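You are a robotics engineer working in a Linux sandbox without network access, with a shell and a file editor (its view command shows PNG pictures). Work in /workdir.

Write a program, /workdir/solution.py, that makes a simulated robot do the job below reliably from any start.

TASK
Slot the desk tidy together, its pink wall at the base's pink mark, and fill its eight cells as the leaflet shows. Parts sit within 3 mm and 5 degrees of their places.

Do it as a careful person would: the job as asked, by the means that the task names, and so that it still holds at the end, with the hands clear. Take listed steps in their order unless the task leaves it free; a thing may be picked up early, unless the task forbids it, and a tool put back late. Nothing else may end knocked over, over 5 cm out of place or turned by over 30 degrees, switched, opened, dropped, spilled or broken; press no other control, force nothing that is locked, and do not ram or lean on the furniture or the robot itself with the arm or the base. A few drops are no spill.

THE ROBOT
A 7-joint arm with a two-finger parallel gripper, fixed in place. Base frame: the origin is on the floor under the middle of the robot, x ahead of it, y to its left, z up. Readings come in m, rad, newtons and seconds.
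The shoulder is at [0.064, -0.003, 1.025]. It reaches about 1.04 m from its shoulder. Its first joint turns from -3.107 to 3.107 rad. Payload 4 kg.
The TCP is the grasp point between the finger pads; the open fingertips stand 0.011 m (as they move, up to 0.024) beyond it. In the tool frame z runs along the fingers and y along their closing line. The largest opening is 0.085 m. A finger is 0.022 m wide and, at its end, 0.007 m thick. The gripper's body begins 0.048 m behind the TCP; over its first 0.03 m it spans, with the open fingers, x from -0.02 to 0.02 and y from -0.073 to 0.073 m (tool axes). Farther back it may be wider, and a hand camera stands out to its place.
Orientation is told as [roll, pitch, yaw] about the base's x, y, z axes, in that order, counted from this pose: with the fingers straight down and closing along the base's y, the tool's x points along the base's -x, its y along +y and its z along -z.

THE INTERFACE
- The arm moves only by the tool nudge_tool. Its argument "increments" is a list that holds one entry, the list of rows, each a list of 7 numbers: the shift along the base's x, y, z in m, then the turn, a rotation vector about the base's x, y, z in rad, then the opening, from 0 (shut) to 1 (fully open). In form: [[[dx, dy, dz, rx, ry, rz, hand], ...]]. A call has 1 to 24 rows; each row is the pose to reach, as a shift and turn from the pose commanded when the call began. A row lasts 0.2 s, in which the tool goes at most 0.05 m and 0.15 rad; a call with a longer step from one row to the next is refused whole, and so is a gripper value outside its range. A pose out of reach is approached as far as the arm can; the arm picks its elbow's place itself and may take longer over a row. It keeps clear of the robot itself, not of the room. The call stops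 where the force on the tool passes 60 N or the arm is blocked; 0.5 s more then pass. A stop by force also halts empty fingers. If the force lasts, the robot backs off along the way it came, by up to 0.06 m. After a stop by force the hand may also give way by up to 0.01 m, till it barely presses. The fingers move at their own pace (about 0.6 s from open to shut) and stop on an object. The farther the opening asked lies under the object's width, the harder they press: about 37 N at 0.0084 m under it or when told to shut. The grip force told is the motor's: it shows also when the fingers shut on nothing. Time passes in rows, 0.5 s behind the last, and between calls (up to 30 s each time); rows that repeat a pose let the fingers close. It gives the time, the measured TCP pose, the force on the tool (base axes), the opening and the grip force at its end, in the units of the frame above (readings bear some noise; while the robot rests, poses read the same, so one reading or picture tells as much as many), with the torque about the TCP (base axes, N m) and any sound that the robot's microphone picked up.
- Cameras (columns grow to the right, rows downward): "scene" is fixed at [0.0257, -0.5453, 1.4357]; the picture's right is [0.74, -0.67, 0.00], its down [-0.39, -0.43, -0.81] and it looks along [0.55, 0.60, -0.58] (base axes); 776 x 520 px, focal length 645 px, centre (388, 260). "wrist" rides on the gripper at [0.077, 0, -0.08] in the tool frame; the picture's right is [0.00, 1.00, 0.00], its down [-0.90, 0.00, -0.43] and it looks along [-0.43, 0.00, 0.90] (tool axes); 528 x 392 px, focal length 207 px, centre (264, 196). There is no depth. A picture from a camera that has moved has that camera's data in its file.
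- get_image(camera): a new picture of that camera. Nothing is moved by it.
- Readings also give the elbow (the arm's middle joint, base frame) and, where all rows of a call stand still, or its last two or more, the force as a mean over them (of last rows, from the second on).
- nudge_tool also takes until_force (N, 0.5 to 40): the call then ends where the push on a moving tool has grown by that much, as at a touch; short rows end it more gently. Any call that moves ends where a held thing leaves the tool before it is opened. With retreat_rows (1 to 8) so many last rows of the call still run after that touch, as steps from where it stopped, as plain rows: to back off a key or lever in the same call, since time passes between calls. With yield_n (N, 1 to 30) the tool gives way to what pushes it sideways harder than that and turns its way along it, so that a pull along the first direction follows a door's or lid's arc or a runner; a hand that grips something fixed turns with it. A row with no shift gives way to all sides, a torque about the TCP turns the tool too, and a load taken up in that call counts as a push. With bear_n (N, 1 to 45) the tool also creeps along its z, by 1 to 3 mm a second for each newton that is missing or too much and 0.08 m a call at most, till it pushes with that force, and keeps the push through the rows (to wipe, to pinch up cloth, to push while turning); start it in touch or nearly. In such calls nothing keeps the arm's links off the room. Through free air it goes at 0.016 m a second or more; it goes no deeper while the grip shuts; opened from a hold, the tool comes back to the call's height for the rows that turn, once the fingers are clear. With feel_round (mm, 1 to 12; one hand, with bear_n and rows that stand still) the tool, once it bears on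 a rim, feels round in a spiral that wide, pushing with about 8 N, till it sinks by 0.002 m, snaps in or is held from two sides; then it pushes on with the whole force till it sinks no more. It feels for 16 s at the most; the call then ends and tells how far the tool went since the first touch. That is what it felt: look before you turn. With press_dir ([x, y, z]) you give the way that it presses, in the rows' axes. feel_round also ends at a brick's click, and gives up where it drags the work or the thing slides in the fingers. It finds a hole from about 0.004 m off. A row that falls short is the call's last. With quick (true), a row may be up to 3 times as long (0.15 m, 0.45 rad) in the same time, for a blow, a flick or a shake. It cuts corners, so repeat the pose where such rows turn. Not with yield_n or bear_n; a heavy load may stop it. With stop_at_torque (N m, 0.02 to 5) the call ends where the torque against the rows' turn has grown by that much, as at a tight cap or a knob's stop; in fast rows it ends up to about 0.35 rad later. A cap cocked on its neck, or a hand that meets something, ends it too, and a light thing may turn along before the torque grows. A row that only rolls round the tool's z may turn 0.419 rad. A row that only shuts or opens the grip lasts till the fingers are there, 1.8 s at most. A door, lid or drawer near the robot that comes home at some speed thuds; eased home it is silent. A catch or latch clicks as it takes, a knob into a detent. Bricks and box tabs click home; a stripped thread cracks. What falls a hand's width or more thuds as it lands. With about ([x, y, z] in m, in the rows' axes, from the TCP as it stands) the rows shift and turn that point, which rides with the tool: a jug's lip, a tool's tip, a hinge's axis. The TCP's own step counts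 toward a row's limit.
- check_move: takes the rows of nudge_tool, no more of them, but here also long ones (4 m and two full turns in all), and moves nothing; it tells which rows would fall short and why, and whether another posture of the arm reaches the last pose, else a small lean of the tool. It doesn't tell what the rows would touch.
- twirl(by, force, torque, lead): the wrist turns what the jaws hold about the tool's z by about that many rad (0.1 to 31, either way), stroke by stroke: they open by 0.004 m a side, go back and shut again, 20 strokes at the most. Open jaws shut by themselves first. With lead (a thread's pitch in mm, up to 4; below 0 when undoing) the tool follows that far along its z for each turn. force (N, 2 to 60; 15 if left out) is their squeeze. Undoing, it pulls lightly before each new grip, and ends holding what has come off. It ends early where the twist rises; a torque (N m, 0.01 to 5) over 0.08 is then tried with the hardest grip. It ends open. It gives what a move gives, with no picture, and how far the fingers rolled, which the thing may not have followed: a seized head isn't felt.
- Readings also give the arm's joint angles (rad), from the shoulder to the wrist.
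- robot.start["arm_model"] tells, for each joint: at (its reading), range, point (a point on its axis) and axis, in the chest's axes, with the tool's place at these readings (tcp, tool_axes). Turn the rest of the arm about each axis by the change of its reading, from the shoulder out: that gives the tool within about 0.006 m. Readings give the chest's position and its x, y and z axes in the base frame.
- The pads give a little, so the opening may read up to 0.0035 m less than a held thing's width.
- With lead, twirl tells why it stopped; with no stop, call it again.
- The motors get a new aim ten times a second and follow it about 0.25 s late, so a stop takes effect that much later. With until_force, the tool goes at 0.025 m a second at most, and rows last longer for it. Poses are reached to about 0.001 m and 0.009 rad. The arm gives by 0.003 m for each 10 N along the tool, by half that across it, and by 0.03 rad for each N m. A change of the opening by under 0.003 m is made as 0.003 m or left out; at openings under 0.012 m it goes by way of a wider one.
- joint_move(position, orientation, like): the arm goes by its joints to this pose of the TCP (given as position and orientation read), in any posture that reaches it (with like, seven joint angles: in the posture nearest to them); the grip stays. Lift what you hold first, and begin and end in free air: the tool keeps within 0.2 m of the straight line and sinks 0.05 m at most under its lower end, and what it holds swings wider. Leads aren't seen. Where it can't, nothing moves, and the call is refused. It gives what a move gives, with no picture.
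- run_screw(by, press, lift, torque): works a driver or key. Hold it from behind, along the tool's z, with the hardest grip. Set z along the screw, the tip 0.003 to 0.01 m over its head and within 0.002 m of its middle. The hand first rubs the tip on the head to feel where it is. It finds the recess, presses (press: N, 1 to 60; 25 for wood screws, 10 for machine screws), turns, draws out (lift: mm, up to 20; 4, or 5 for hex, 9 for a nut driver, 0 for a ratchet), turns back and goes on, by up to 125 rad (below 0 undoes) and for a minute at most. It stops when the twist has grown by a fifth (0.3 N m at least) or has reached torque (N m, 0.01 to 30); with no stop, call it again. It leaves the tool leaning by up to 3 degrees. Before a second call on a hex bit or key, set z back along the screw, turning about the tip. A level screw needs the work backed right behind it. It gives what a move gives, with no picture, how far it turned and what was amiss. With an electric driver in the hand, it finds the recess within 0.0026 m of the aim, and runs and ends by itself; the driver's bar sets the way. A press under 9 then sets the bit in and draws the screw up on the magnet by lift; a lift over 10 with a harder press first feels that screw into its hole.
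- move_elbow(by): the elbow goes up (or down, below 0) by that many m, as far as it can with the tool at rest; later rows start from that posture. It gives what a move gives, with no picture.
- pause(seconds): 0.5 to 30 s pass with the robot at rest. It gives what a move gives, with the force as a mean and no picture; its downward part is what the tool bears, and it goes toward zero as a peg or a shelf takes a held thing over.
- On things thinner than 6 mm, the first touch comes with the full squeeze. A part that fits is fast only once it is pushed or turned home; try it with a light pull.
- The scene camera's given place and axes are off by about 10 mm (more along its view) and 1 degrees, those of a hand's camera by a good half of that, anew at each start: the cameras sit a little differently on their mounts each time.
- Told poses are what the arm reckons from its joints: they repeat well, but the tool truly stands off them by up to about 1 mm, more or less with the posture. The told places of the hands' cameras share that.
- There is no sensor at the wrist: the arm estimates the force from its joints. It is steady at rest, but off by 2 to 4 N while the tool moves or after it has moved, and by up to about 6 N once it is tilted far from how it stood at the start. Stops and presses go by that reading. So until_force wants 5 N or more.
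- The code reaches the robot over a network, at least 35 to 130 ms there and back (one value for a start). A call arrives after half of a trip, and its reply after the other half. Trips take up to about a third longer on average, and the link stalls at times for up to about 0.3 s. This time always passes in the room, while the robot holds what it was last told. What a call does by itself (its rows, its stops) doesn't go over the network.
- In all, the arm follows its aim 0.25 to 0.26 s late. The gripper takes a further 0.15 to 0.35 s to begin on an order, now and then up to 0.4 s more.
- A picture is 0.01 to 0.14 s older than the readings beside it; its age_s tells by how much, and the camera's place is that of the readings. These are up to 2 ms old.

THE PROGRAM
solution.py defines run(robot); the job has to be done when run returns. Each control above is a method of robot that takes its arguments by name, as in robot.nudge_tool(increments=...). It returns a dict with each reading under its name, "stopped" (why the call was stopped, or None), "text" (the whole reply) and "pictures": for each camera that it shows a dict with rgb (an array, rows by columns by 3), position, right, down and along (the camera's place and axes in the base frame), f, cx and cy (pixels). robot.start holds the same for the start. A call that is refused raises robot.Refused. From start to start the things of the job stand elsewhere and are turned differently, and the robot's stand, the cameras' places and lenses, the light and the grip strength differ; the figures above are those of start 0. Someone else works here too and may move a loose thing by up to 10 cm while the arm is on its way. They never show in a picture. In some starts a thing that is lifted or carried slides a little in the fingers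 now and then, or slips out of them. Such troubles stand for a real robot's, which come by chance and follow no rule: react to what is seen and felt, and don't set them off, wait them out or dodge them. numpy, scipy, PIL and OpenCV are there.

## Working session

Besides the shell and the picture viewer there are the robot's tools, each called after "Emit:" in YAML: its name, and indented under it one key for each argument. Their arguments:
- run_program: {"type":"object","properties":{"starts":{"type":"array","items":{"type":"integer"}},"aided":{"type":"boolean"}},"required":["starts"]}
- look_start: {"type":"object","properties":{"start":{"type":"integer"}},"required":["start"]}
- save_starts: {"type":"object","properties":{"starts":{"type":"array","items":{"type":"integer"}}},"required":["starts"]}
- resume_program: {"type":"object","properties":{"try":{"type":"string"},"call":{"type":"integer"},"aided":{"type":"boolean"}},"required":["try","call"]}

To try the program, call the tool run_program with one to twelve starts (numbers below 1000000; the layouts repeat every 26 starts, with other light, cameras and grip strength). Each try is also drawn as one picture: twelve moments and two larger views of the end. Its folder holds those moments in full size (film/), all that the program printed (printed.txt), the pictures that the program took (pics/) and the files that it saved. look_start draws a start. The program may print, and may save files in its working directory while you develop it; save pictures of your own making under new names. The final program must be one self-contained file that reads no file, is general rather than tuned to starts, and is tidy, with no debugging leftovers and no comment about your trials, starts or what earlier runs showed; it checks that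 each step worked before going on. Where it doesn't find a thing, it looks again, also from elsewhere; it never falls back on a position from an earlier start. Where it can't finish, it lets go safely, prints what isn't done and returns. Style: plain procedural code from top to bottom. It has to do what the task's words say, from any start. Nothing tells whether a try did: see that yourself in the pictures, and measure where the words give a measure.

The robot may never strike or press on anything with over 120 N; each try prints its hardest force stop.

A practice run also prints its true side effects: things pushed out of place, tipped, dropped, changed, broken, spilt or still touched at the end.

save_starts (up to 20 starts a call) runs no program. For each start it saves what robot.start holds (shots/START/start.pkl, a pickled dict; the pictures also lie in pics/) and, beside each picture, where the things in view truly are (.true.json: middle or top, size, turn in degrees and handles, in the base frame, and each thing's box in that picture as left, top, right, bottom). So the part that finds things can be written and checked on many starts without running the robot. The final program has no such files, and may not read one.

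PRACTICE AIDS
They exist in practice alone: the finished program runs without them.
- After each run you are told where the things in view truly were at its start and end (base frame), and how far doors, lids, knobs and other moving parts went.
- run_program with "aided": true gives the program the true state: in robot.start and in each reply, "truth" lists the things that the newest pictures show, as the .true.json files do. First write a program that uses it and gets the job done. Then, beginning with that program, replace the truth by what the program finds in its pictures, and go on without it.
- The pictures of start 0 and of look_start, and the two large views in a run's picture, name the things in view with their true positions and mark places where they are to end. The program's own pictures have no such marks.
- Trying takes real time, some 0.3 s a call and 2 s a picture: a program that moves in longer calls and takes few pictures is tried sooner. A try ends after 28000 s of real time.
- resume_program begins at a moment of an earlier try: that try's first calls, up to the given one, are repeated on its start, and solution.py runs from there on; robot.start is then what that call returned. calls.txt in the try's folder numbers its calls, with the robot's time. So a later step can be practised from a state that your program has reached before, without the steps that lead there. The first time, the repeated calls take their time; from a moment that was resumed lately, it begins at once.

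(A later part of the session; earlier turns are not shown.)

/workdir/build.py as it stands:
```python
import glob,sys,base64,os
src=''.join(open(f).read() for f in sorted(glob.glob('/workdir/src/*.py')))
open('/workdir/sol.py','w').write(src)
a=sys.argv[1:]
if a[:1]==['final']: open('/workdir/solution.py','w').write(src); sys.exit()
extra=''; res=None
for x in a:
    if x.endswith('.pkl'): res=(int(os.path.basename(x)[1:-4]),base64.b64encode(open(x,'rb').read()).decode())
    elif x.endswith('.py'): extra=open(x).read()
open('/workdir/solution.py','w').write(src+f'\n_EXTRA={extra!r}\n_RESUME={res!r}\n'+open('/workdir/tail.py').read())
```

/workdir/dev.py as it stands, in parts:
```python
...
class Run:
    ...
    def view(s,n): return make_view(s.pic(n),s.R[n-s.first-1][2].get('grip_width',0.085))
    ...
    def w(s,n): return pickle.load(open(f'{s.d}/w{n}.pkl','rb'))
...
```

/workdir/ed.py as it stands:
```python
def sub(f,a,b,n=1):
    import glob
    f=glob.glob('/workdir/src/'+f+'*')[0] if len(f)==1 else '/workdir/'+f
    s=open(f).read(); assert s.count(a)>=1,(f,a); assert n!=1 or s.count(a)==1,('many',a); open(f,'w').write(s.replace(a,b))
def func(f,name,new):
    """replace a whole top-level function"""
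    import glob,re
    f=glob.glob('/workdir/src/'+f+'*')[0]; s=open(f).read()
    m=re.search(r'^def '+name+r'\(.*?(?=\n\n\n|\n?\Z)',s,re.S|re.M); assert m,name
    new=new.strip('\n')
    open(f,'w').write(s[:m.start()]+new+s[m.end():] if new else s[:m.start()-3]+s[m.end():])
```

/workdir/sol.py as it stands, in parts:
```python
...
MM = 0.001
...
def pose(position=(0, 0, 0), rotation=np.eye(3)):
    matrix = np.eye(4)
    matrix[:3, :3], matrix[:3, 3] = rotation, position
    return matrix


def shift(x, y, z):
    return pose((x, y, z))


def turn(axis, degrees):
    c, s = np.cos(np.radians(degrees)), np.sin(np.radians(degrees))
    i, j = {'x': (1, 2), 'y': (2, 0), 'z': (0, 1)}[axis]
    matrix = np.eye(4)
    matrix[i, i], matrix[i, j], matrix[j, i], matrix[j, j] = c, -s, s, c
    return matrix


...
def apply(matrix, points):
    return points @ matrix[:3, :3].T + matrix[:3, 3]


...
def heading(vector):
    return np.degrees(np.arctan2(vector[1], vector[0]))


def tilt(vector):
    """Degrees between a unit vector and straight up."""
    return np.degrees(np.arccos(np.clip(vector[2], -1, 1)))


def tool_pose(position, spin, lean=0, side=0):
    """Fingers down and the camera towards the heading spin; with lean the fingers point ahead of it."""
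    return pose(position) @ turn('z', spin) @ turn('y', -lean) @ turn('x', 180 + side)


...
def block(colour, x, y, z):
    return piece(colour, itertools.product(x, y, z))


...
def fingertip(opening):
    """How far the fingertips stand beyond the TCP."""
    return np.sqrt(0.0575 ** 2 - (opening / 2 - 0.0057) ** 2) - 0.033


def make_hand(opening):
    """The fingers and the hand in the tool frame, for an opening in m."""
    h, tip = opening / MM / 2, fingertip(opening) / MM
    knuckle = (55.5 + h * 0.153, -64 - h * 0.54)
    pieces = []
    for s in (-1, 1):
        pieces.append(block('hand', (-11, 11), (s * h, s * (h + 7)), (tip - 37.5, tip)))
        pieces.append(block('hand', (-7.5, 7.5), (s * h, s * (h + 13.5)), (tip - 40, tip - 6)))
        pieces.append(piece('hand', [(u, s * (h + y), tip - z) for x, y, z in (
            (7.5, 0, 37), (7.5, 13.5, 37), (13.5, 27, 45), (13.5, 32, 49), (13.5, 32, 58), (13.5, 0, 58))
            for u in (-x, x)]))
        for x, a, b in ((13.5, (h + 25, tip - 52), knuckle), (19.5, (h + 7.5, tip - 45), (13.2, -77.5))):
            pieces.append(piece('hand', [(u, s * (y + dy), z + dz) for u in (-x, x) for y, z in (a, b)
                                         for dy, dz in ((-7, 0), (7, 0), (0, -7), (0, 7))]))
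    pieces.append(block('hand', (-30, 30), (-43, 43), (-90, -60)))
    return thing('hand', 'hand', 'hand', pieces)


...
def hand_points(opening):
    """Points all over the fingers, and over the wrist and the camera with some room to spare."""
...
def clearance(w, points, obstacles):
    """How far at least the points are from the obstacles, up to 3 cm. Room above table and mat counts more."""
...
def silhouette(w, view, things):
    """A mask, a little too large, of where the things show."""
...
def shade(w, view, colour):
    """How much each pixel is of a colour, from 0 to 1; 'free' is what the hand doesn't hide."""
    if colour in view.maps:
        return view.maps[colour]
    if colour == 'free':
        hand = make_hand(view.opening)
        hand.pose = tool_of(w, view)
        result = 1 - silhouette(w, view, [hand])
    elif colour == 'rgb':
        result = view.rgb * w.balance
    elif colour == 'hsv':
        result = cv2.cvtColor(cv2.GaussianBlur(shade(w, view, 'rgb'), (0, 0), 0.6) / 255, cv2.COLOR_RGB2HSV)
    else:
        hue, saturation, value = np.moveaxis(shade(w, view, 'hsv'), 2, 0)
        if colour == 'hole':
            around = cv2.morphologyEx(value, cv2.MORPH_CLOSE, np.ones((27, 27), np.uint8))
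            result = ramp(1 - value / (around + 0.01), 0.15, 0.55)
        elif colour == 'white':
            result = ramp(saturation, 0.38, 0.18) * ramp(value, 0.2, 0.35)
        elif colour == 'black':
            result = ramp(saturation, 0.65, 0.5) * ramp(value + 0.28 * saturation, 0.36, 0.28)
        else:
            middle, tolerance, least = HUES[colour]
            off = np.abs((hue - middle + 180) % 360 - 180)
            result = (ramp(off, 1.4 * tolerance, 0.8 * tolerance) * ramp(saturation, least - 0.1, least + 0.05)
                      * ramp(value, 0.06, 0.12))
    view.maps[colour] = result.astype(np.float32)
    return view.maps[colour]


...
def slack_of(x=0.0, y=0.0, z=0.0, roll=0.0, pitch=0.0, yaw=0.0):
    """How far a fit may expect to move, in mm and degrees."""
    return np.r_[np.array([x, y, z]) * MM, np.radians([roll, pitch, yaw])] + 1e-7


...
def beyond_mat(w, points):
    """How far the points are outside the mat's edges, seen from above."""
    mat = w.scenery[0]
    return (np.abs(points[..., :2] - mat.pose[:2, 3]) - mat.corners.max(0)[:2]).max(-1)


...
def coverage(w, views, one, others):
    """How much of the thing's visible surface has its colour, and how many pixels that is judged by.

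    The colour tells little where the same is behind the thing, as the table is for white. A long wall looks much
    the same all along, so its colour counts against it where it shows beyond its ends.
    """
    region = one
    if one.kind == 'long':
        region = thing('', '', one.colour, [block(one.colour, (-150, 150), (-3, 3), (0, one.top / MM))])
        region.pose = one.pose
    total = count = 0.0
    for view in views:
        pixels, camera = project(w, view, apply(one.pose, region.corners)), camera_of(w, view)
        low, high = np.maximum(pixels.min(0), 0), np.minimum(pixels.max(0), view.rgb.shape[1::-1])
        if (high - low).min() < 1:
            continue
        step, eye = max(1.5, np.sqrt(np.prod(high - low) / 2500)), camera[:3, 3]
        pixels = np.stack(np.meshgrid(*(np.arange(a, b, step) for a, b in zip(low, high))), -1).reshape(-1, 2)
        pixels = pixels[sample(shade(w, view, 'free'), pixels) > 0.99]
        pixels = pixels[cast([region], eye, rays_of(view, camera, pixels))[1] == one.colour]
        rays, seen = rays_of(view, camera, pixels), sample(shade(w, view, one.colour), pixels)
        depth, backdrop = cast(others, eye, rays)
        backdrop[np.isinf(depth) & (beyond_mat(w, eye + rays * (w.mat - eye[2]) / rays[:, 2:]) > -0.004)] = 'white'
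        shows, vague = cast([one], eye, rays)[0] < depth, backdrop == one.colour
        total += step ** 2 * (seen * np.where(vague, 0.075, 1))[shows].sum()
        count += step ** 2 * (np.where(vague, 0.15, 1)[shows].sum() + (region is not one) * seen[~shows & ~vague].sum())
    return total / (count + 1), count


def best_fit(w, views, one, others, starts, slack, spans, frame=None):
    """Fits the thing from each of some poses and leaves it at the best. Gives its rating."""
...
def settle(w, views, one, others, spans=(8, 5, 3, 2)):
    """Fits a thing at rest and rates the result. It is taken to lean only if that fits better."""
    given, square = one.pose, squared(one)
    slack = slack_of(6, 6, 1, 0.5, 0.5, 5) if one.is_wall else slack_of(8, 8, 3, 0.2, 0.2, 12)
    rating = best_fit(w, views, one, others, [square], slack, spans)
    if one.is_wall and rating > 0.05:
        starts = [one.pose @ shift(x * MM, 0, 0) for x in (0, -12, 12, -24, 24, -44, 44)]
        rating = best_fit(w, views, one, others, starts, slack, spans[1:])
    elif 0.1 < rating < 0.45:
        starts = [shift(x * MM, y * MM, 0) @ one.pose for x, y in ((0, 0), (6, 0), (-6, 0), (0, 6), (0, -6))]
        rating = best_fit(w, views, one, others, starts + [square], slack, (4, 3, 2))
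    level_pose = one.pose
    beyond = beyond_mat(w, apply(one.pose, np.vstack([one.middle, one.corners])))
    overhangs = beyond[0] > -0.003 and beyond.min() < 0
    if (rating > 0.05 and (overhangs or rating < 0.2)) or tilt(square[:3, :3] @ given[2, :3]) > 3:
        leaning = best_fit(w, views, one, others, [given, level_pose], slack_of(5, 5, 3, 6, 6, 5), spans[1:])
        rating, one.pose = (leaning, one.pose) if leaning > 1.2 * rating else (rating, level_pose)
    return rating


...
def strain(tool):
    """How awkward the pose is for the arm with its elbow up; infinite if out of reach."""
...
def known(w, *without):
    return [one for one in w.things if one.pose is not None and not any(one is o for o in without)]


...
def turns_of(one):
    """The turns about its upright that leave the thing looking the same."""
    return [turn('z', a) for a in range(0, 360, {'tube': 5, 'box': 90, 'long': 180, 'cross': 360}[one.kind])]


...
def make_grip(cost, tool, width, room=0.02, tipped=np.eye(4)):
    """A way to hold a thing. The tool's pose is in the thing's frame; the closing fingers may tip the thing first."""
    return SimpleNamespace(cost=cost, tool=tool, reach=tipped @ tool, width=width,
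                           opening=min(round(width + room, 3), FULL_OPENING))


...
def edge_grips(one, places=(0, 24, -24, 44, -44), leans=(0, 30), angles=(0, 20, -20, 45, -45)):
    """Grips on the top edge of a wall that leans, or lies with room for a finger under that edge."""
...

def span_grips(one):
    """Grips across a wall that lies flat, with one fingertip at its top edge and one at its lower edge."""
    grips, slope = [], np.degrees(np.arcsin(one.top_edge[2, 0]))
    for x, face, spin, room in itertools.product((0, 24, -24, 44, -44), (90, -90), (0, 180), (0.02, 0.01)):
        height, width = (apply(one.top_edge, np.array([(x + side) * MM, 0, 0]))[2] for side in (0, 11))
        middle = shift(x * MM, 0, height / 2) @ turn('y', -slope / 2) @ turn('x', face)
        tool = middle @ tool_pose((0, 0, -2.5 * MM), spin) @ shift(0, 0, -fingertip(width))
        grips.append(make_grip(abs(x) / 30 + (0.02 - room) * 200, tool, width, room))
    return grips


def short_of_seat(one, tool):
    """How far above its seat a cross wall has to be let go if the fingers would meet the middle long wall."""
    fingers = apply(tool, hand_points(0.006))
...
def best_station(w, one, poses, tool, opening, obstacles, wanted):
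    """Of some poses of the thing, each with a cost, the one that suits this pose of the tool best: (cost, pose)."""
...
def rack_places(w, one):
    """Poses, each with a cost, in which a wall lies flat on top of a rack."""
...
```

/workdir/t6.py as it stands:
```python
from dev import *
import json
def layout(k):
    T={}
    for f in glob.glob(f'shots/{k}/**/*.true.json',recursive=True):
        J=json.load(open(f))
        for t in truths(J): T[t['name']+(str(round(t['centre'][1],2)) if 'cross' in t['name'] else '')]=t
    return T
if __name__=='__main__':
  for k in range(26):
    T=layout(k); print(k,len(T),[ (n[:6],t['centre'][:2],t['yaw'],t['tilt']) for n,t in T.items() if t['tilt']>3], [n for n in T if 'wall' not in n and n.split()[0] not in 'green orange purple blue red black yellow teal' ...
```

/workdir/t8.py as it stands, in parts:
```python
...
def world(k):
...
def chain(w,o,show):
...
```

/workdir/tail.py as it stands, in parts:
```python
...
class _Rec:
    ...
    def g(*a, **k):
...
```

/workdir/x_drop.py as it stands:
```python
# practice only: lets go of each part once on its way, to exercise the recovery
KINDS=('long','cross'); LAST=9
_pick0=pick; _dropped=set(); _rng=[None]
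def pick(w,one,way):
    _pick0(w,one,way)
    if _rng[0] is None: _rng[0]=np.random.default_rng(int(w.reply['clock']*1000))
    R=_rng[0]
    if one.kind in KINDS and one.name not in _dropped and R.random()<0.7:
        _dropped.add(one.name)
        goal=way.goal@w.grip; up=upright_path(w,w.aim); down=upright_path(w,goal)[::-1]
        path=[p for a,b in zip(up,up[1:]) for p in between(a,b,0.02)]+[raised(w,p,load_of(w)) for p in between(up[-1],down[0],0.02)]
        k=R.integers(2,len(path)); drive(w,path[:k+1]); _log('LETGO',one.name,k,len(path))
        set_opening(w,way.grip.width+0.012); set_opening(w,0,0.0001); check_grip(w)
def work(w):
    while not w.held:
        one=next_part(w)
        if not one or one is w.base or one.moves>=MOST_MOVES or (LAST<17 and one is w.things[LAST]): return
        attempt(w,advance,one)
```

View /workdir/v/m.png

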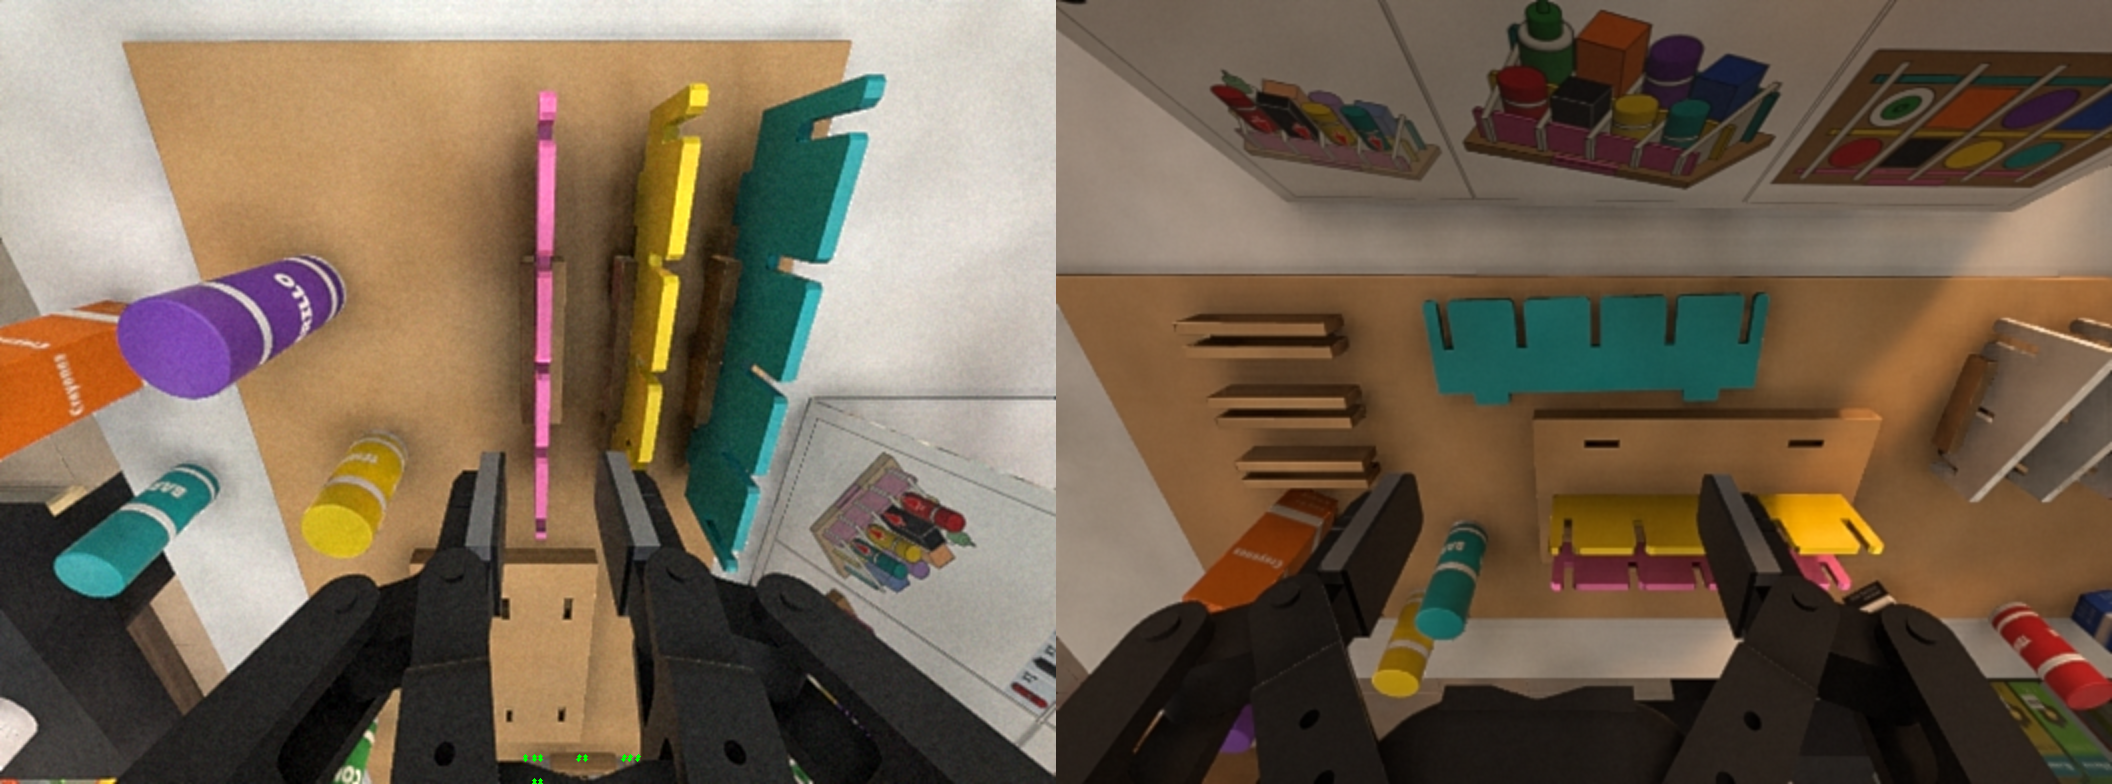

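```bash
cd /workdir && cat > e6.py <<'E'
from ed import *
sub('a',"pieces.append(block('hand', (-30, 30), (-43, 43), (-90, -60)))","pieces.append(block('hand', (-30, 30), (-43, 43), (-90, -60)))")
sub('b',"        result = 1 - silhouette(w, view, [hand])\n","        result = 1 - silhouette(w, view, [hand])\n        result[int(view.centre[1] + 0.78 * view.f):] = 0\n")
sub('b','''    overhangs = beyond[0] > -0.003 and beyond.min() < 0
    if (rating > 0.05 and (overhangs or rating < 0.2)) or tilt(square[:3, :3] @ given[2, :3]) > 3:
        leaning = best_fit(w, views, one, others, [given, level_pose], slack_of(5, 5, 3, 6, 6, 5), spans[1:])
''','''    doubtful = rating < (0.55 if one.is_wall else 0.2) or (beyond[0] > -0.003 and beyond.min() < 0)
    if (doubtful and rating > 0.05) or tilt(square[:3, :3] @ given[2, :3]) > 2:
        pitched = [level_pose @ shift(0, 0, 0.006) @ turn('y', a) for a in (-5, 5) if one.is_wall and rating > 0.2]
        leaning = best_fit(w, views, one, others, [given, level_pose] + pitched, slack_of(5, 5, 3, 6, 6, 5), spans[1:])
''')
sub('b',"    total = count = 0.0\n    for view in views:\n        pixels, camera","    total = count = telling = 0.0\n    for view in views:\n        pixels, camera")
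sub('b',"    return total / (count + 1), count","        telling += step ** 2 * (shows & ~vague).sum()\n    return total / (count + 1), telling")
func('c','span_grips','''
def span_grips(one):
    """Grips across a wall that lies flat, with one fingertip at its top edge and one at its lower edge."""
    grips, slope = [], np.degrees(np.arcsin(one.top_edge[2, 0]))
    places = (0, 24, -24, 44, -44) + (72, -72, 97, -97) * (one.kind == 'long')
    for x, face, spin, room in itertools.product(places, (90, -90), (0, 180), (0.02, 0.01, 0.006)):
        tab = 9 * MM * (abs(x) == 72)
        top, width = (apply(one.top_edge, np.array([(x + side) * MM, 0, 0]))[2] + tab for side in (0, 11))
        middle = shift(x * MM, 0, top / 2 - tab) @ turn('y', -slope / 2) @ turn('x', face)
        tool = middle @ tool_pose((0, 0, -2.5 * MM), spin) @ shift(0, 0, -fingertip(width))
        grips.append(make_grip(abs(x) / 30 + (0.02 / room - 1) * 2, tool, width, room))
    return grips
''')
E
python e6.py; cat > r9.py <<'E'
"""Monte Carlo: can a flat wall be stood up?"""
from t8 import *
R=np.random.default_rng(int(sys.argv[1])); res=[]; ims=[]
for it in range(int(sys.argv[2])):
    k=R.choice([0,1,2,3,4,5,6,7,8,9,10,11,12]); w,P=world(k); j=R.integers(8); o=P[j]
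    for q in P[:j]: q.pose=w.base.pose@q.seat; q.placed=True
    a=o.pose[:3,3]; b=(w.base.pose@o.seat)[:3,3]; obs=known(w,o)+w.scenery[2:]
    for _ in range(300):
        c=a+(b-a)*R.random()**2+R.normal(0,0.035,3); o.pose=shift(c[0],c[1],0.749)@turn('z',heading(o.seat[:,0])+R.normal(0,20))@turn('x',R.choice([90,-90]))@pose(-o.middle)
        pts=np.vstack([np.linspace(p,q,20) for p,q in itertools.combinations(o.corners[::7],2)])
        if clearance(w,apply(o.pose,pts),obs)>0.002 and beyond_mat(w,c)<-0.01: break
    else: continue
    t0=time.time(); line=chain(w,o,False); print(k,o.name,((c-w.base.pose[:3,3])[:2]).round(2),round(time.time()-t0),' '.join(line)[:230],flush=True)
E
(python r9.py 1 22 > o1.txt 2>&1 &); sleep 3; timeout 500 python r9.py 2 22 > o2.txt 2>&1; cat o1.txt o2.txt | grep -c .; cat o1.txt o2.txt | grep "FAIL\|LOOP\|Err" | cut -c1-150; head -6 o2.txt
```

```text
34
6 cross wall 2 [0.   0.15] 3 BLOCK FAIL cross wall 2
4 cross wall 2 [-0.06 -0.27] 2 BLOCK FAIL cross wall 2
2 yellow wall [0.12 0.06] 1 BLOCK FAIL yellow wall
10 cross wall 1 [ 0.14 -0.15] 1 BLOCK FAIL cross wall 1
12 cross wall 1 [-0.02 -0.17] 1 BLOCK FAIL cross wall 1
6 cross wall 1 [-0.02 -0.17] 1 BLOCK FAIL cross wall 1
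6 pink wall [-0.09  0.22] 1 BLOCK FAIL pink wall
5 cross wall 5 [-0.03 -0.27] 2 BLOCK FAIL cross wall 5
2 cross wall 5 [-0.04 -0.3 ] 3 BLOCK FAIL cross wall 5
6 pink wall [-0.11  0.05] 1 BLOCK FAIL pink wall
8 cross wall 3 [-0.04 -0.18] 2 BLOCK FAIL cross wall 3
12 teal wall [0.15 0.18] 2 BLOCK FAIL teal wall
6 cross wall 3 [-0.04 -0.15] 2 BLOCK FAIL cross wall 3
9 cross wall 1 [ 0.14 -0.16] 1 BLOCK FAIL cross wall 1
9 cross wall 5 [-0.04 -0.25] 2 BLOCK FAIL cross wall 5
10 teal wall [0.14 0.09] 2 BLOCK FAIL teal wall
5 cross wall 3 [-0.03 -0.23] 2 BLOCK FAIL cross wall 3
10 teal wall [0.13 0.03] 2 BLOCK FAIL teal wall
8 teal wall [0.13 0.13] 1 BLOCK FAIL teal wall
12 teal wall [0.12 0.12] 2 BLOCK FAIL teal wall
7 cross wall 1 [ 0.13 -0.15] 1 BLOCK FAIL cross wall 1
6 cross wall 4 [-0.05 -0.18] 2 BLOCK FAIL cross wall 4
7 cross wall 2 [ 0.12 -0.14] 1 BLOCK FAIL cross wall 2
2 cross wall 3 [-0.06 -0.14] 2 BLOCK FAIL cross wall 3
9 cross wall 3 [-0.04 -0.22] 1 BLOCK FAIL cross wall 3
5 teal wall [0.13 0.08] 2 BLOCK FAIL teal wall
7 teal wall [0.14 0.14] 1 BLOCK FAIL teal wall
12 cross wall 3 [-0.02 -0.17] 2 BLOCK FAIL cross wall 3
2 teal wall [0.12 0.05] 1 BLOCK FAIL teal wall
11 cross wall 4 [-0.01 -0.27] 2 BLOCK FAIL cross wall 4
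10 teal wall [0.13 0.03] 2 BLOCK FAIL teal wall
8 teal wall [0.13 0.13] 1 BLOCK FAIL teal wall
12 teal wall [0.12 0.12] 2 BLOCK FAIL teal wall
7 cross wall 1 [ 0.13 -0.15] 1 BLOCK FAIL cross wall 1
9 pink wall [-0.1   0.05] 17 BLOCK purple>>[0,9,L0 o56 s38/30 c19/30.0][-0.12, 0.28] BLOCK yellow>>[-3,9,L12 o56 s36/60 c30/14.7][-0.06, 0.37] BLOCK purple>>[0,9,L0 o56 s45/30 c30/30.0][-0.12, 0.28] BLOCK purple>>[0,9,L0 o56 s45/30 c30/30.0][-0.12, 0.28] BLOC
6 cross wall 4 [-0.05 -0.18] 2 BLOCK FAIL cross wall 4
```

```bash
cd /workdir && cat > r10.py <<'E'
from t8 import *
for k,j,c in ((6,4,(-0.02,-0.17)),(2,2,(0.12,0.05)),(6,0,(-0.09,0.22))):
    w,P=world(k); o=P[j]
    for q in P[:j]: q.pose=w.base.pose@q.seat; q.placed=True
    o.pose=shift(w.base.pose[0,3]+c[0],w.base.pose[1,3]+c[1],0.749)@turn('z',heading(o.seat[:,0]))@turn('x',90)@pose(-o.middle)
    obs=known(w,o)+w.scenery; starts=[(0,o.pose@t) for t in turns_of(o)]
    G=span_grips(o); ok=[g for g in G if best_station(w,o,starts,g.reach,g.opening,obs,0.009)[1] is not None]
    places=rack_places(w,o); NG=edge_grips(o,[0],[0],(45,-45))
    goals=[(min(best_station(w,o,[p],g.reach,g.opening,known(w,o)+w.scenery[1:],0.012)[0] for g in NG),p[1]) for p in places]; goals=[g for g in goals if g[0]<np.inf]
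    print(o.name,len(G),len(ok),len(places),len(goals),[round(best_station(w,o,goals,g.tool,g.opening,obs,0.012)[0],1) for g in ok][:10])
    print([round(clearance(w,apply(places[0][1]@g.reach,hand_points(g.opening)),known(w,o)+w.scenery[1:])*1000,1) for g in NG],[round(strain(places[0][1]@g.reach),1) for g in NG],[(places[0][1]@g.reach)[2,1:3].round(2) for g in NG])
E
python r10.py; grep -a -n "pick cross wall 5" runs/022_start7/log.txt | tail -3 | cut -c1-170
```

```text
cross wall 2 60 0 68 1 []
[np.float64(-9.9), np.float64(-651.6), np.float64(-9.9), np.float64(-651.6)] [inf, inf, inf, inf] [array([ 0.71, -0.71]), array([0.71, 0.71]), array([-0.71, -0.71]), array([-0.71,  0.71])]
teal wall 108 0 36 0 []
[np.float64(-651.6), np.float64(-36.8), np.float64(-651.6), np.float64(-36.8)] [inf, inf, inf, inf] [array([-0.71,  0.71]), array([-0.71, -0.71]), array([0.71, 0.71]), array([ 0.71, -0.71])]
pink wall 108 36 2 0 [inf, inf, inf, inf, inf, inf, inf, inf, inf, inf]
[np.float64(-651.6), np.float64(-2.7), np.float64(-651.6), np.float64(-2.7)] [inf, inf, inf, inf] [array([-0.71,  0.71]), array([-0.71, -0.71]), array([0.71, 0.71]), array([ 0.71, -0.71])]
285: 344  pick cross wall 5 at [472.2 -63.3 746.3] grip [-24.   0.  45.] lean 0 spin 90 open 0.026 seat
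301: 369  pick cross wall 5 at [ 763.2 -276.1  745.9] grip [21.   0.  56.2] lean 17 spin 0 open 0.026 seat
334: 420  pick cross wall 5 at [472.6 -91.6 746.1] grip [-24.   0.  45.] lean 0 spin -90 open 0.026 seat
```

```bash
cd /workdir && sed "s/KINDS=('long','cross'); LAST=9/KINDS=('box','tube'); LAST=17/" x_drop.py > x_drop2.py && python build.py x_drop2.py; rm -rf src_v3; cp -r src src_v3
```

```text
(no output)
```

Emit:
run_program:
  starts: [43,44,45,46]
  aided: true

```text
start 43: the program ran to its end; ended at 286 s after 132 calls; force stops 0; side effects: none; picture: runs/025_start43/film.png
truly, at the start (base frame, m): long pink wall middle [0.61, 0.445, 0.77], turned -90.0 degrees; long yellow wall middle [0.66, 0.445, 0.776], turned -90.0 degrees; long teal wall middle [0.71, 0.445, 0.782], turned -90.0 degrees; white cross wall middle [0.66, -0.025, 0.779], turned -90.0 degrees; white cross wall middle [0.66, -0.075, 0.779], turned -90.0 degrees; white cross wall middle [0.66, -0.125, 0.779], turned -90.0 degrees; white cross wall middle [0.66, -0.175, 0.779], turned -90.0 degrees; white cross wall middle [0.66, -0.225, 0.779], turned -90.0 degrees; green glue bottle middle [0.397, -0.155, 0.797], turned 34.0 degrees; orange crayon box middle [0.432, 0.448, 0.796], turned -35.0 degrees; purple glitter tube middle [0.478, 0.36, 0.796], turned 139.0 degrees; blue chalk box middle [0.647, -0.286, 0.79], turned -47.0 degrees; red poster paint pot middle [0.526, -0.019, 0.782], turned 44.0 degrees; black clip box middle [0.564, -0.185, 0.782], turned -169.0 degrees; yellow poster paint pot middle [0.444, 0.514, 0.782], turned 84.0 degrees; teal glue stick middle [0.532, 0.417, 0.787], turned 3.0 degrees
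truly, at the end (base frame, m): long pink wall middle [0.626, 0.446, 0.767], turned -90.0 degrees; long yellow wall middle [0.66, 0.445, 0.776], turned -90.0 degrees; long teal wall middle [0.71, 0.445, 0.782], turned -90.0 degrees; white cross wall middle [0.66, -0.025, 0.779], turned -90.0 degrees; white cross wall middle [0.66, -0.075, 0.779], turned -90.0 degrees; white cross wall middle [0.66, -0.125, 0.779], turned -90.0 degrees; white cross wall middle [0.66, -0.175, 0.779], turned -90.0 degrees; white cross wall middle [0.66, -0.225, 0.779], turned -90.0 degrees; green glue bottle middle [0.397, -0.155, 0.797], turned 34.0 degrees; orange crayon box middle [0.432, 0.448, 0.796], turned -35.0 degrees; purple glitter tube middle [0.478, 0.36, 0.796], turned 139.0 degrees; blue chalk box middle [0.647, -0.286, 0.79], turned -47.0 degrees; red poster paint pot middle [0.526, -0.019, 0.782], turned 44.0 degrees; black clip box middle [0.564, -0.185, 0.782], turned -169.0 degrees; yellow poster paint pot middle [0.444, 0.514, 0.782], turned 84.0 degrees; teal glue stick middle [0.532, 0.417, 0.787], turned 3.0 degrees
Setback: the pink wall slipped out of the fingers.
Setback: there is no room to take the pink wall.
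Setback: there is no room to take the pink wall.
Setback: there is no room to take the pink wall.
Setback: there is no room to take the pink wall.
Setback: there is no room to take the pink wall.
Setback: there is no room to take the pink wall.
Setback: there is no room to take the pink wall.
Setback: there is no room to take the pink wall.
Setback: there is no room to take the pink wall.
Setback: there is no room to take the pink wall.
Setback: there is no room to take the pink wall.
Setback: there is no room to take the pink wall.
Setback: there is no room to take the pink wall.
Setback: there is no room to take the pink wall.
Not in place: pink wall, yellow wall, teal wall, cross wall 1, cross wall 2, cross wall 3, cross wall 4, cross wall 5, green bottle, orange box, purple tube, blue box, black box, red pot, yellow pot, teal stick.

start 44: the program ran to its end; ended at 1220 s after 638 calls; force stops 0; side effects: tidy crayons was dropped, not set down; tidy glue was dropped, not set down; tidy clips was dropped, not set down; tidy red was dropped, not set down; tidy chalk was dropped, not set down; tidy glitter was dropped, not set down; picture: runs/025_start44/film.png
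truly, at the start (base frame, m): long pink wall middle [0.56, 0.395, 0.77], turned -90.0 degrees; long yellow wall middle [0.61, 0.395, 0.776], turned -90.0 degrees; long teal wall middle [0.66, 0.395, 0.782], turned -90.0 degrees; white cross wall middle [0.61, -0.075, 0.779], turned -90.0 degrees; white cross wall middle [0.61, -0.125, 0.779], turned -90.0 degrees; white cross wall middle [0.61, -0.175, 0.779], turned -90.0 degrees; white cross wall middle [0.61, -0.225, 0.779], turned -90.0 degrees; white cross wall middle [0.61, -0.275, 0.779], turned -90.0 degrees; green glue bottle middle [0.445, -0.096, 0.803], turned -111.0 degrees; orange crayon box middle [0.501, 0.416, 0.796], turned 9.0 degrees; purple glitter tube middle [0.315, 0.474, 0.758], turned 91.0 degrees; blue chalk box middle [0.535, -0.369, 0.787], turned -120.0 degrees; red poster paint pot middle [0.347, -0.239, 0.776], turned -6.0 degrees; black clip box middle [0.383, -0.007, 0.782], turned 177.0 degrees; yellow poster paint pot middle [0.382, 0.341, 0.782], turned -50.0 degrees; teal glue stick middle [0.509, 0.298, 0.787], turned 89.0 degrees
truly, at the end (base frame, m): long pink wall middle [0.485, 0.109, 0.776], turned -90.0 degrees; long yellow wall middle [0.533, 0.109, 0.782], turned -90.0 degrees; long teal wall middle [0.581, 0.109, 0.788], turned -90.0 degrees; white cross wall middle [0.533, 0.109, 0.794], turned -90.0 degrees; white cross wall middle [0.533, 0.205, 0.794], turned -90.0 degrees; white cross wall middle [0.533, 0.013, 0.794], turned -90.0 degrees; white cross wall middle [0.533, 0.157, 0.794], turned -90.0 degrees; white cross wall middle [0.533, 0.061, 0.794], turned -90.0 degrees; green glue bottle middle [0.556, 0.181, 0.818], turned 85.0 degrees; orange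 crayon box middle [0.557, 0.134, 0.811], turned 90.0 degrees; purple glitter tube middle [0.557, 0.085, 0.811], turned -76.0 degrees; blue chalk box middle [0.557, 0.038, 0.808], turned 0.0 degrees; red poster paint pot middle [0.51, 0.18, 0.797], turned -169.0 degrees; black clip box middle [0.51, 0.133, 0.797], turned -90.0 degrees; yellow poster paint pot middle [0.509, 0.085, 0.797], turned -86.0 degrees; teal glue stick middle [0.51, 0.037, 0.802], turned 90.0 degrees
Setback: the green bottle slipped out of the fingers.
Setback: the orange box slipped out of the fingers.
Setback: the purple tube slipped out of the fingers.
Setback: the blue box slipped out of the fingers.
Setback: the black box slipped out of the fingers.
Setback: the red pot slipped out of the fingers.
Setback: the teal stick slipped out of the fingers.
The desk tidy is put together and filled.

start 45: the program ran to its end; ended at 1162 s after 610 calls; force stops 0; side effects: none; picture: runs/025_start45/film.png
truly, at the start (base frame, m): long pink wall middle [0.66, 0.345, 0.77], turned -90.0 degrees; long yellow wall middle [0.71, 0.345, 0.776], turned -90.0 degrees; long teal wall middle [0.76, 0.345, 0.782], turned -90.0 degrees; white cross wall middle [0.71, -0.125, 0.779], turned -90.0 degrees; white cross wall middle [0.71, -0.175, 0.779], turned -90.0 degrees; white cross wall middle [0.71, -0.225, 0.779], turned -90.0 degrees; white cross wall middle [0.71, -0.275, 0.779], turned -90.0 degrees; white cross wall middle [0.71, -0.325, 0.779], turned -90.0 degrees; green glue bottle middle [0.524, -0.249, 0.803], turned -4.0 degrees; orange crayon box middle [0.438, 0.326, 0.79], turned -37.0 degrees; purple glitter tube middle [0.609, 0.317, 0.796], turned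 -40.0 degrees; blue chalk box middle [0.615, -0.422, 0.787], turned 13.0 degrees; red poster paint pot middle [0.457, -0.132, 0.776], turned -59.0 degrees; black clip box middle [0.588, -0.271, 0.782], turned 151.0 degrees; yellow poster paint pot middle [0.411, 0.428, 0.758], turned -90.0 degrees; teal glue stick middle [0.555, 0.224, 0.787], turned 77.0 degrees
truly, at the end (base frame, m): long pink wall middle [0.584, 0.061, 0.776], turned -90.0 degrees; long yellow wall middle [0.632, 0.061, 0.782], turned -90.0 degrees; long teal wall middle [0.68, 0.061, 0.788], turned 90.0 degrees; white cross wall middle [0.632, 0.061, 0.794], turned -90.0 degrees; white cross wall middle [0.633, 0.157, 0.795], turned -90.0 degrees; white cross wall middle [0.632, -0.035, 0.794], turned -90.0 degrees; white cross wall middle [0.632, 0.109, 0.794], turned -90.0 degrees; white cross wall middle [0.632, 0.014, 0.794], turned -90.0 degrees; green glue bottle middle [0.656, 0.133, 0.818], turned 31.0 degrees; orange crayon box middle [0.658, 0.084, 0.811], turned -90.0 degrees; purple glitter tube middle [0.656, 0.038, 0.811], turned -17.0 degrees; blue chalk box middle [0.656, -0.012, 0.808], turned 0.0 degrees; red poster paint pot middle [0.611, 0.134, 0.797], turned 3.0 degrees; black clip box middle [0.609, 0.086, 0.797], turned 180.0 degrees; yellow poster paint pot middle [0.608, 0.037, 0.797], turned 12.0 degrees; teal glue stick middle [0.609, -0.01, 0.802], turned 172.0 degrees
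Setback: the green bottle slipped out of the fingers.
Setback: the orange box slipped out of the fingers.
Setback: the black box slipped out of the fingers.
Setback: the red pot slipped out of the fingers.
Setback: the yellow pot slipped out of the fingers.
Setback: the teal stick slipped out of the fingers.
The desk tidy is put together and filled.

start 46: the program ran to its end; ended at 698 s after 347 calls; force stops 0; side effects: none; picture: runs/025_start46/film.png
truly, at the start (base frame, m): long pink wall middle [0.56, 0.295, 0.77], turned -90.0 degrees; long yellow wall middle [0.61, 0.295, 0.776], turned -90.0 degrees; long teal wall middle [0.66, 0.295, 0.782], turned -90.0 degrees; white cross wall middle [0.61, -0.175, 0.779], turned -90.0 degrees; white cross wall middle [0.61, -0.225, 0.779], turned -90.0 degrees; white cross wall middle [0.61, -0.275, 0.779], turned -90.0 degrees; white cross wall middle [0.61, -0.325, 0.779], turned -90.0 degrees; white cross wall middle [0.61, -0.375, 0.779], turned -90.0 degrees; green glue bottle middle [0.386, -0.155, 0.803], turned 14.0 degrees; orange crayon box middle [0.523, 0.178, 0.796], turned -176.0 degrees; purple glitter tube middle [0.341, 0.223, 0.79], turned -62.0 degrees; blue chalk box middle [0.405, -0.464, 0.787], turned -167.0 degrees; red poster paint pot middle [0.341, -0.09, 0.776], turned 45.0 degrees; black clip box middle [0.421, -0.273, 0.782], turned -169.0 degrees; yellow poster paint pot middle [0.517, 0.324, 0.782], turned -159.0 degrees; teal glue stick middle [0.381, 0.359, 0.787], turned 71.0 degrees
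truly, at the end (base frame, m): long pink wall middle [0.485, 0.009, 0.776], turned -90.0 degrees; long yellow wall middle [0.533, 0.009, 0.782], turned -90.0 degrees; long teal wall middle [0.581, 0.009, 0.788], turned -90.0 degrees; white cross wall middle [0.533, 0.01, 0.794], turned -90.0 degrees; white cross wall middle [0.533, 0.105, 0.794], turned -90.0 degrees; white cross wall middle [0.533, -0.087, 0.794], turned -90.0 degrees; white cross wall middle [0.533, 0.057, 0.794], turned -90.0 degrees; white cross wall middle [0.533, -0.039, 0.794], turned -90.0 degrees; green glue bottle middle [0.557, 0.081, 0.818], turned 53.0 degrees; orange crayon box middle [0.44, 0.006, 0.793], turned -6.0 degrees; purple glitter tube middle [0.341, 0.223, 0.79], turned -62.0 degrees; blue chalk box middle [0.405, -0.464, 0.787], turned -167.0 degrees; red poster paint pot middle [0.341, -0.09, 0.776], turned 45.0 degrees; black clip box middle [0.421, -0.273, 0.782], turned -169.0 degrees; yellow poster paint pot middle [0.517, 0.324, 0.782], turned -159.0 degrees; teal glue stick middle [0.381, 0.359, 0.787], turned 71.0 degrees
Setback: the green bottle slipped out of the fingers.
Setback: the orange box slipped out of the fingers.
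Setback: there is no room to take the orange box.
Setback: there is no room to take the orange box.
Setback: there is no room to take the orange box.
Setback: there is no room to take the orange box.
Setback: there is no room to take the orange box.
Setback: there is no room to take the orange box.
Setback: there is no room to take the orange box.
Setback: there is no room to take the orange box.
Setback: there is no room to take the orange box.
Setback: there is no room to take the orange box.
Setback: there is no room to take the orange box.
Setback: there is no room to take the orange box.
Setback: there is no room to take the orange box.
Setback: there is no room to take the orange box.
Not in place: orange box, purple tube, blue box, black box, red pot, yellow pot, teal stick.
```

```bash
cd /workdir; ls; wc -l src/*; ls runs | tail -20; cat build.py
```

```text
build.py
cal.pkl
cal0.py
cal1.py
cal2.py
col.py
dev.py
e1.py
e2.py
e3.py
e4.py
e5.py
e6.py
ed.py
exp_lib.py
held.pkl
leaf.py
mont.py
o1.txt
o2.txt
pics
q1.py
q10.py
q11.py
q12.py
q2.py
q3.py
q4.py
q5.py
q6.py
q7.py
q8.py
q9.py
r1.py
r10.py
r2.py
r3.py
r4.py
r5.py
r6.py
r7.py
r8.py
r9.py
rect.py
runs
shots
snap.py
snaps.pkl
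sol.py
solution.py
src
src_v1
src_v2
src_v3
st.py
start0
t1.py
t2.py
t3.py
t4.py
t5.py
t6.py
t7.py
t8.py
tail.py
v
x_drop.py
x_drop2.py
x_slip.py
x_tol.py
x_walls.py
  249 src/a_shapes.py
  505 src/b_vision.py
  290 src/c_plan.py
  113 src/d_motion.py
  235 src/e_find.py
  271 src/f_steps.py
 1663 total
018_start3
019_start3
020_start3
021_start0
021_start2
022_start0
022_start2
022_start4
022_start7
023_start0
023_start2
023_start33
023_start7
024_start40
024_start41
024_start42
025_start43
025_start44
025_start45
025_start46
import glob,sys,base64,os
src=''.join(open(f).read() for f in sorted(glob.glob('/workdir/src/*.py')))
open('/workdir/sol.py','w').write(src)
a=sys.argv[1:]
if a[:1]==['final']: open('/workdir/solution.py','w').write(src); sys.exit()
extra=''; res=None
for x in a:
    if x.endswith('.pkl'): res=(int(os.path.basename(x)[1:-4]),base64.b64encode(open(x,'rb').read()).decode())
    elif x.endswith('.py'): extra=open(x).read()
open('/workdir/solution.py','w').write(src+f'\n_EXTRA={extra!r}\n_RESUME={res!r}\n'+open('/workdir/tail.py').read())
```

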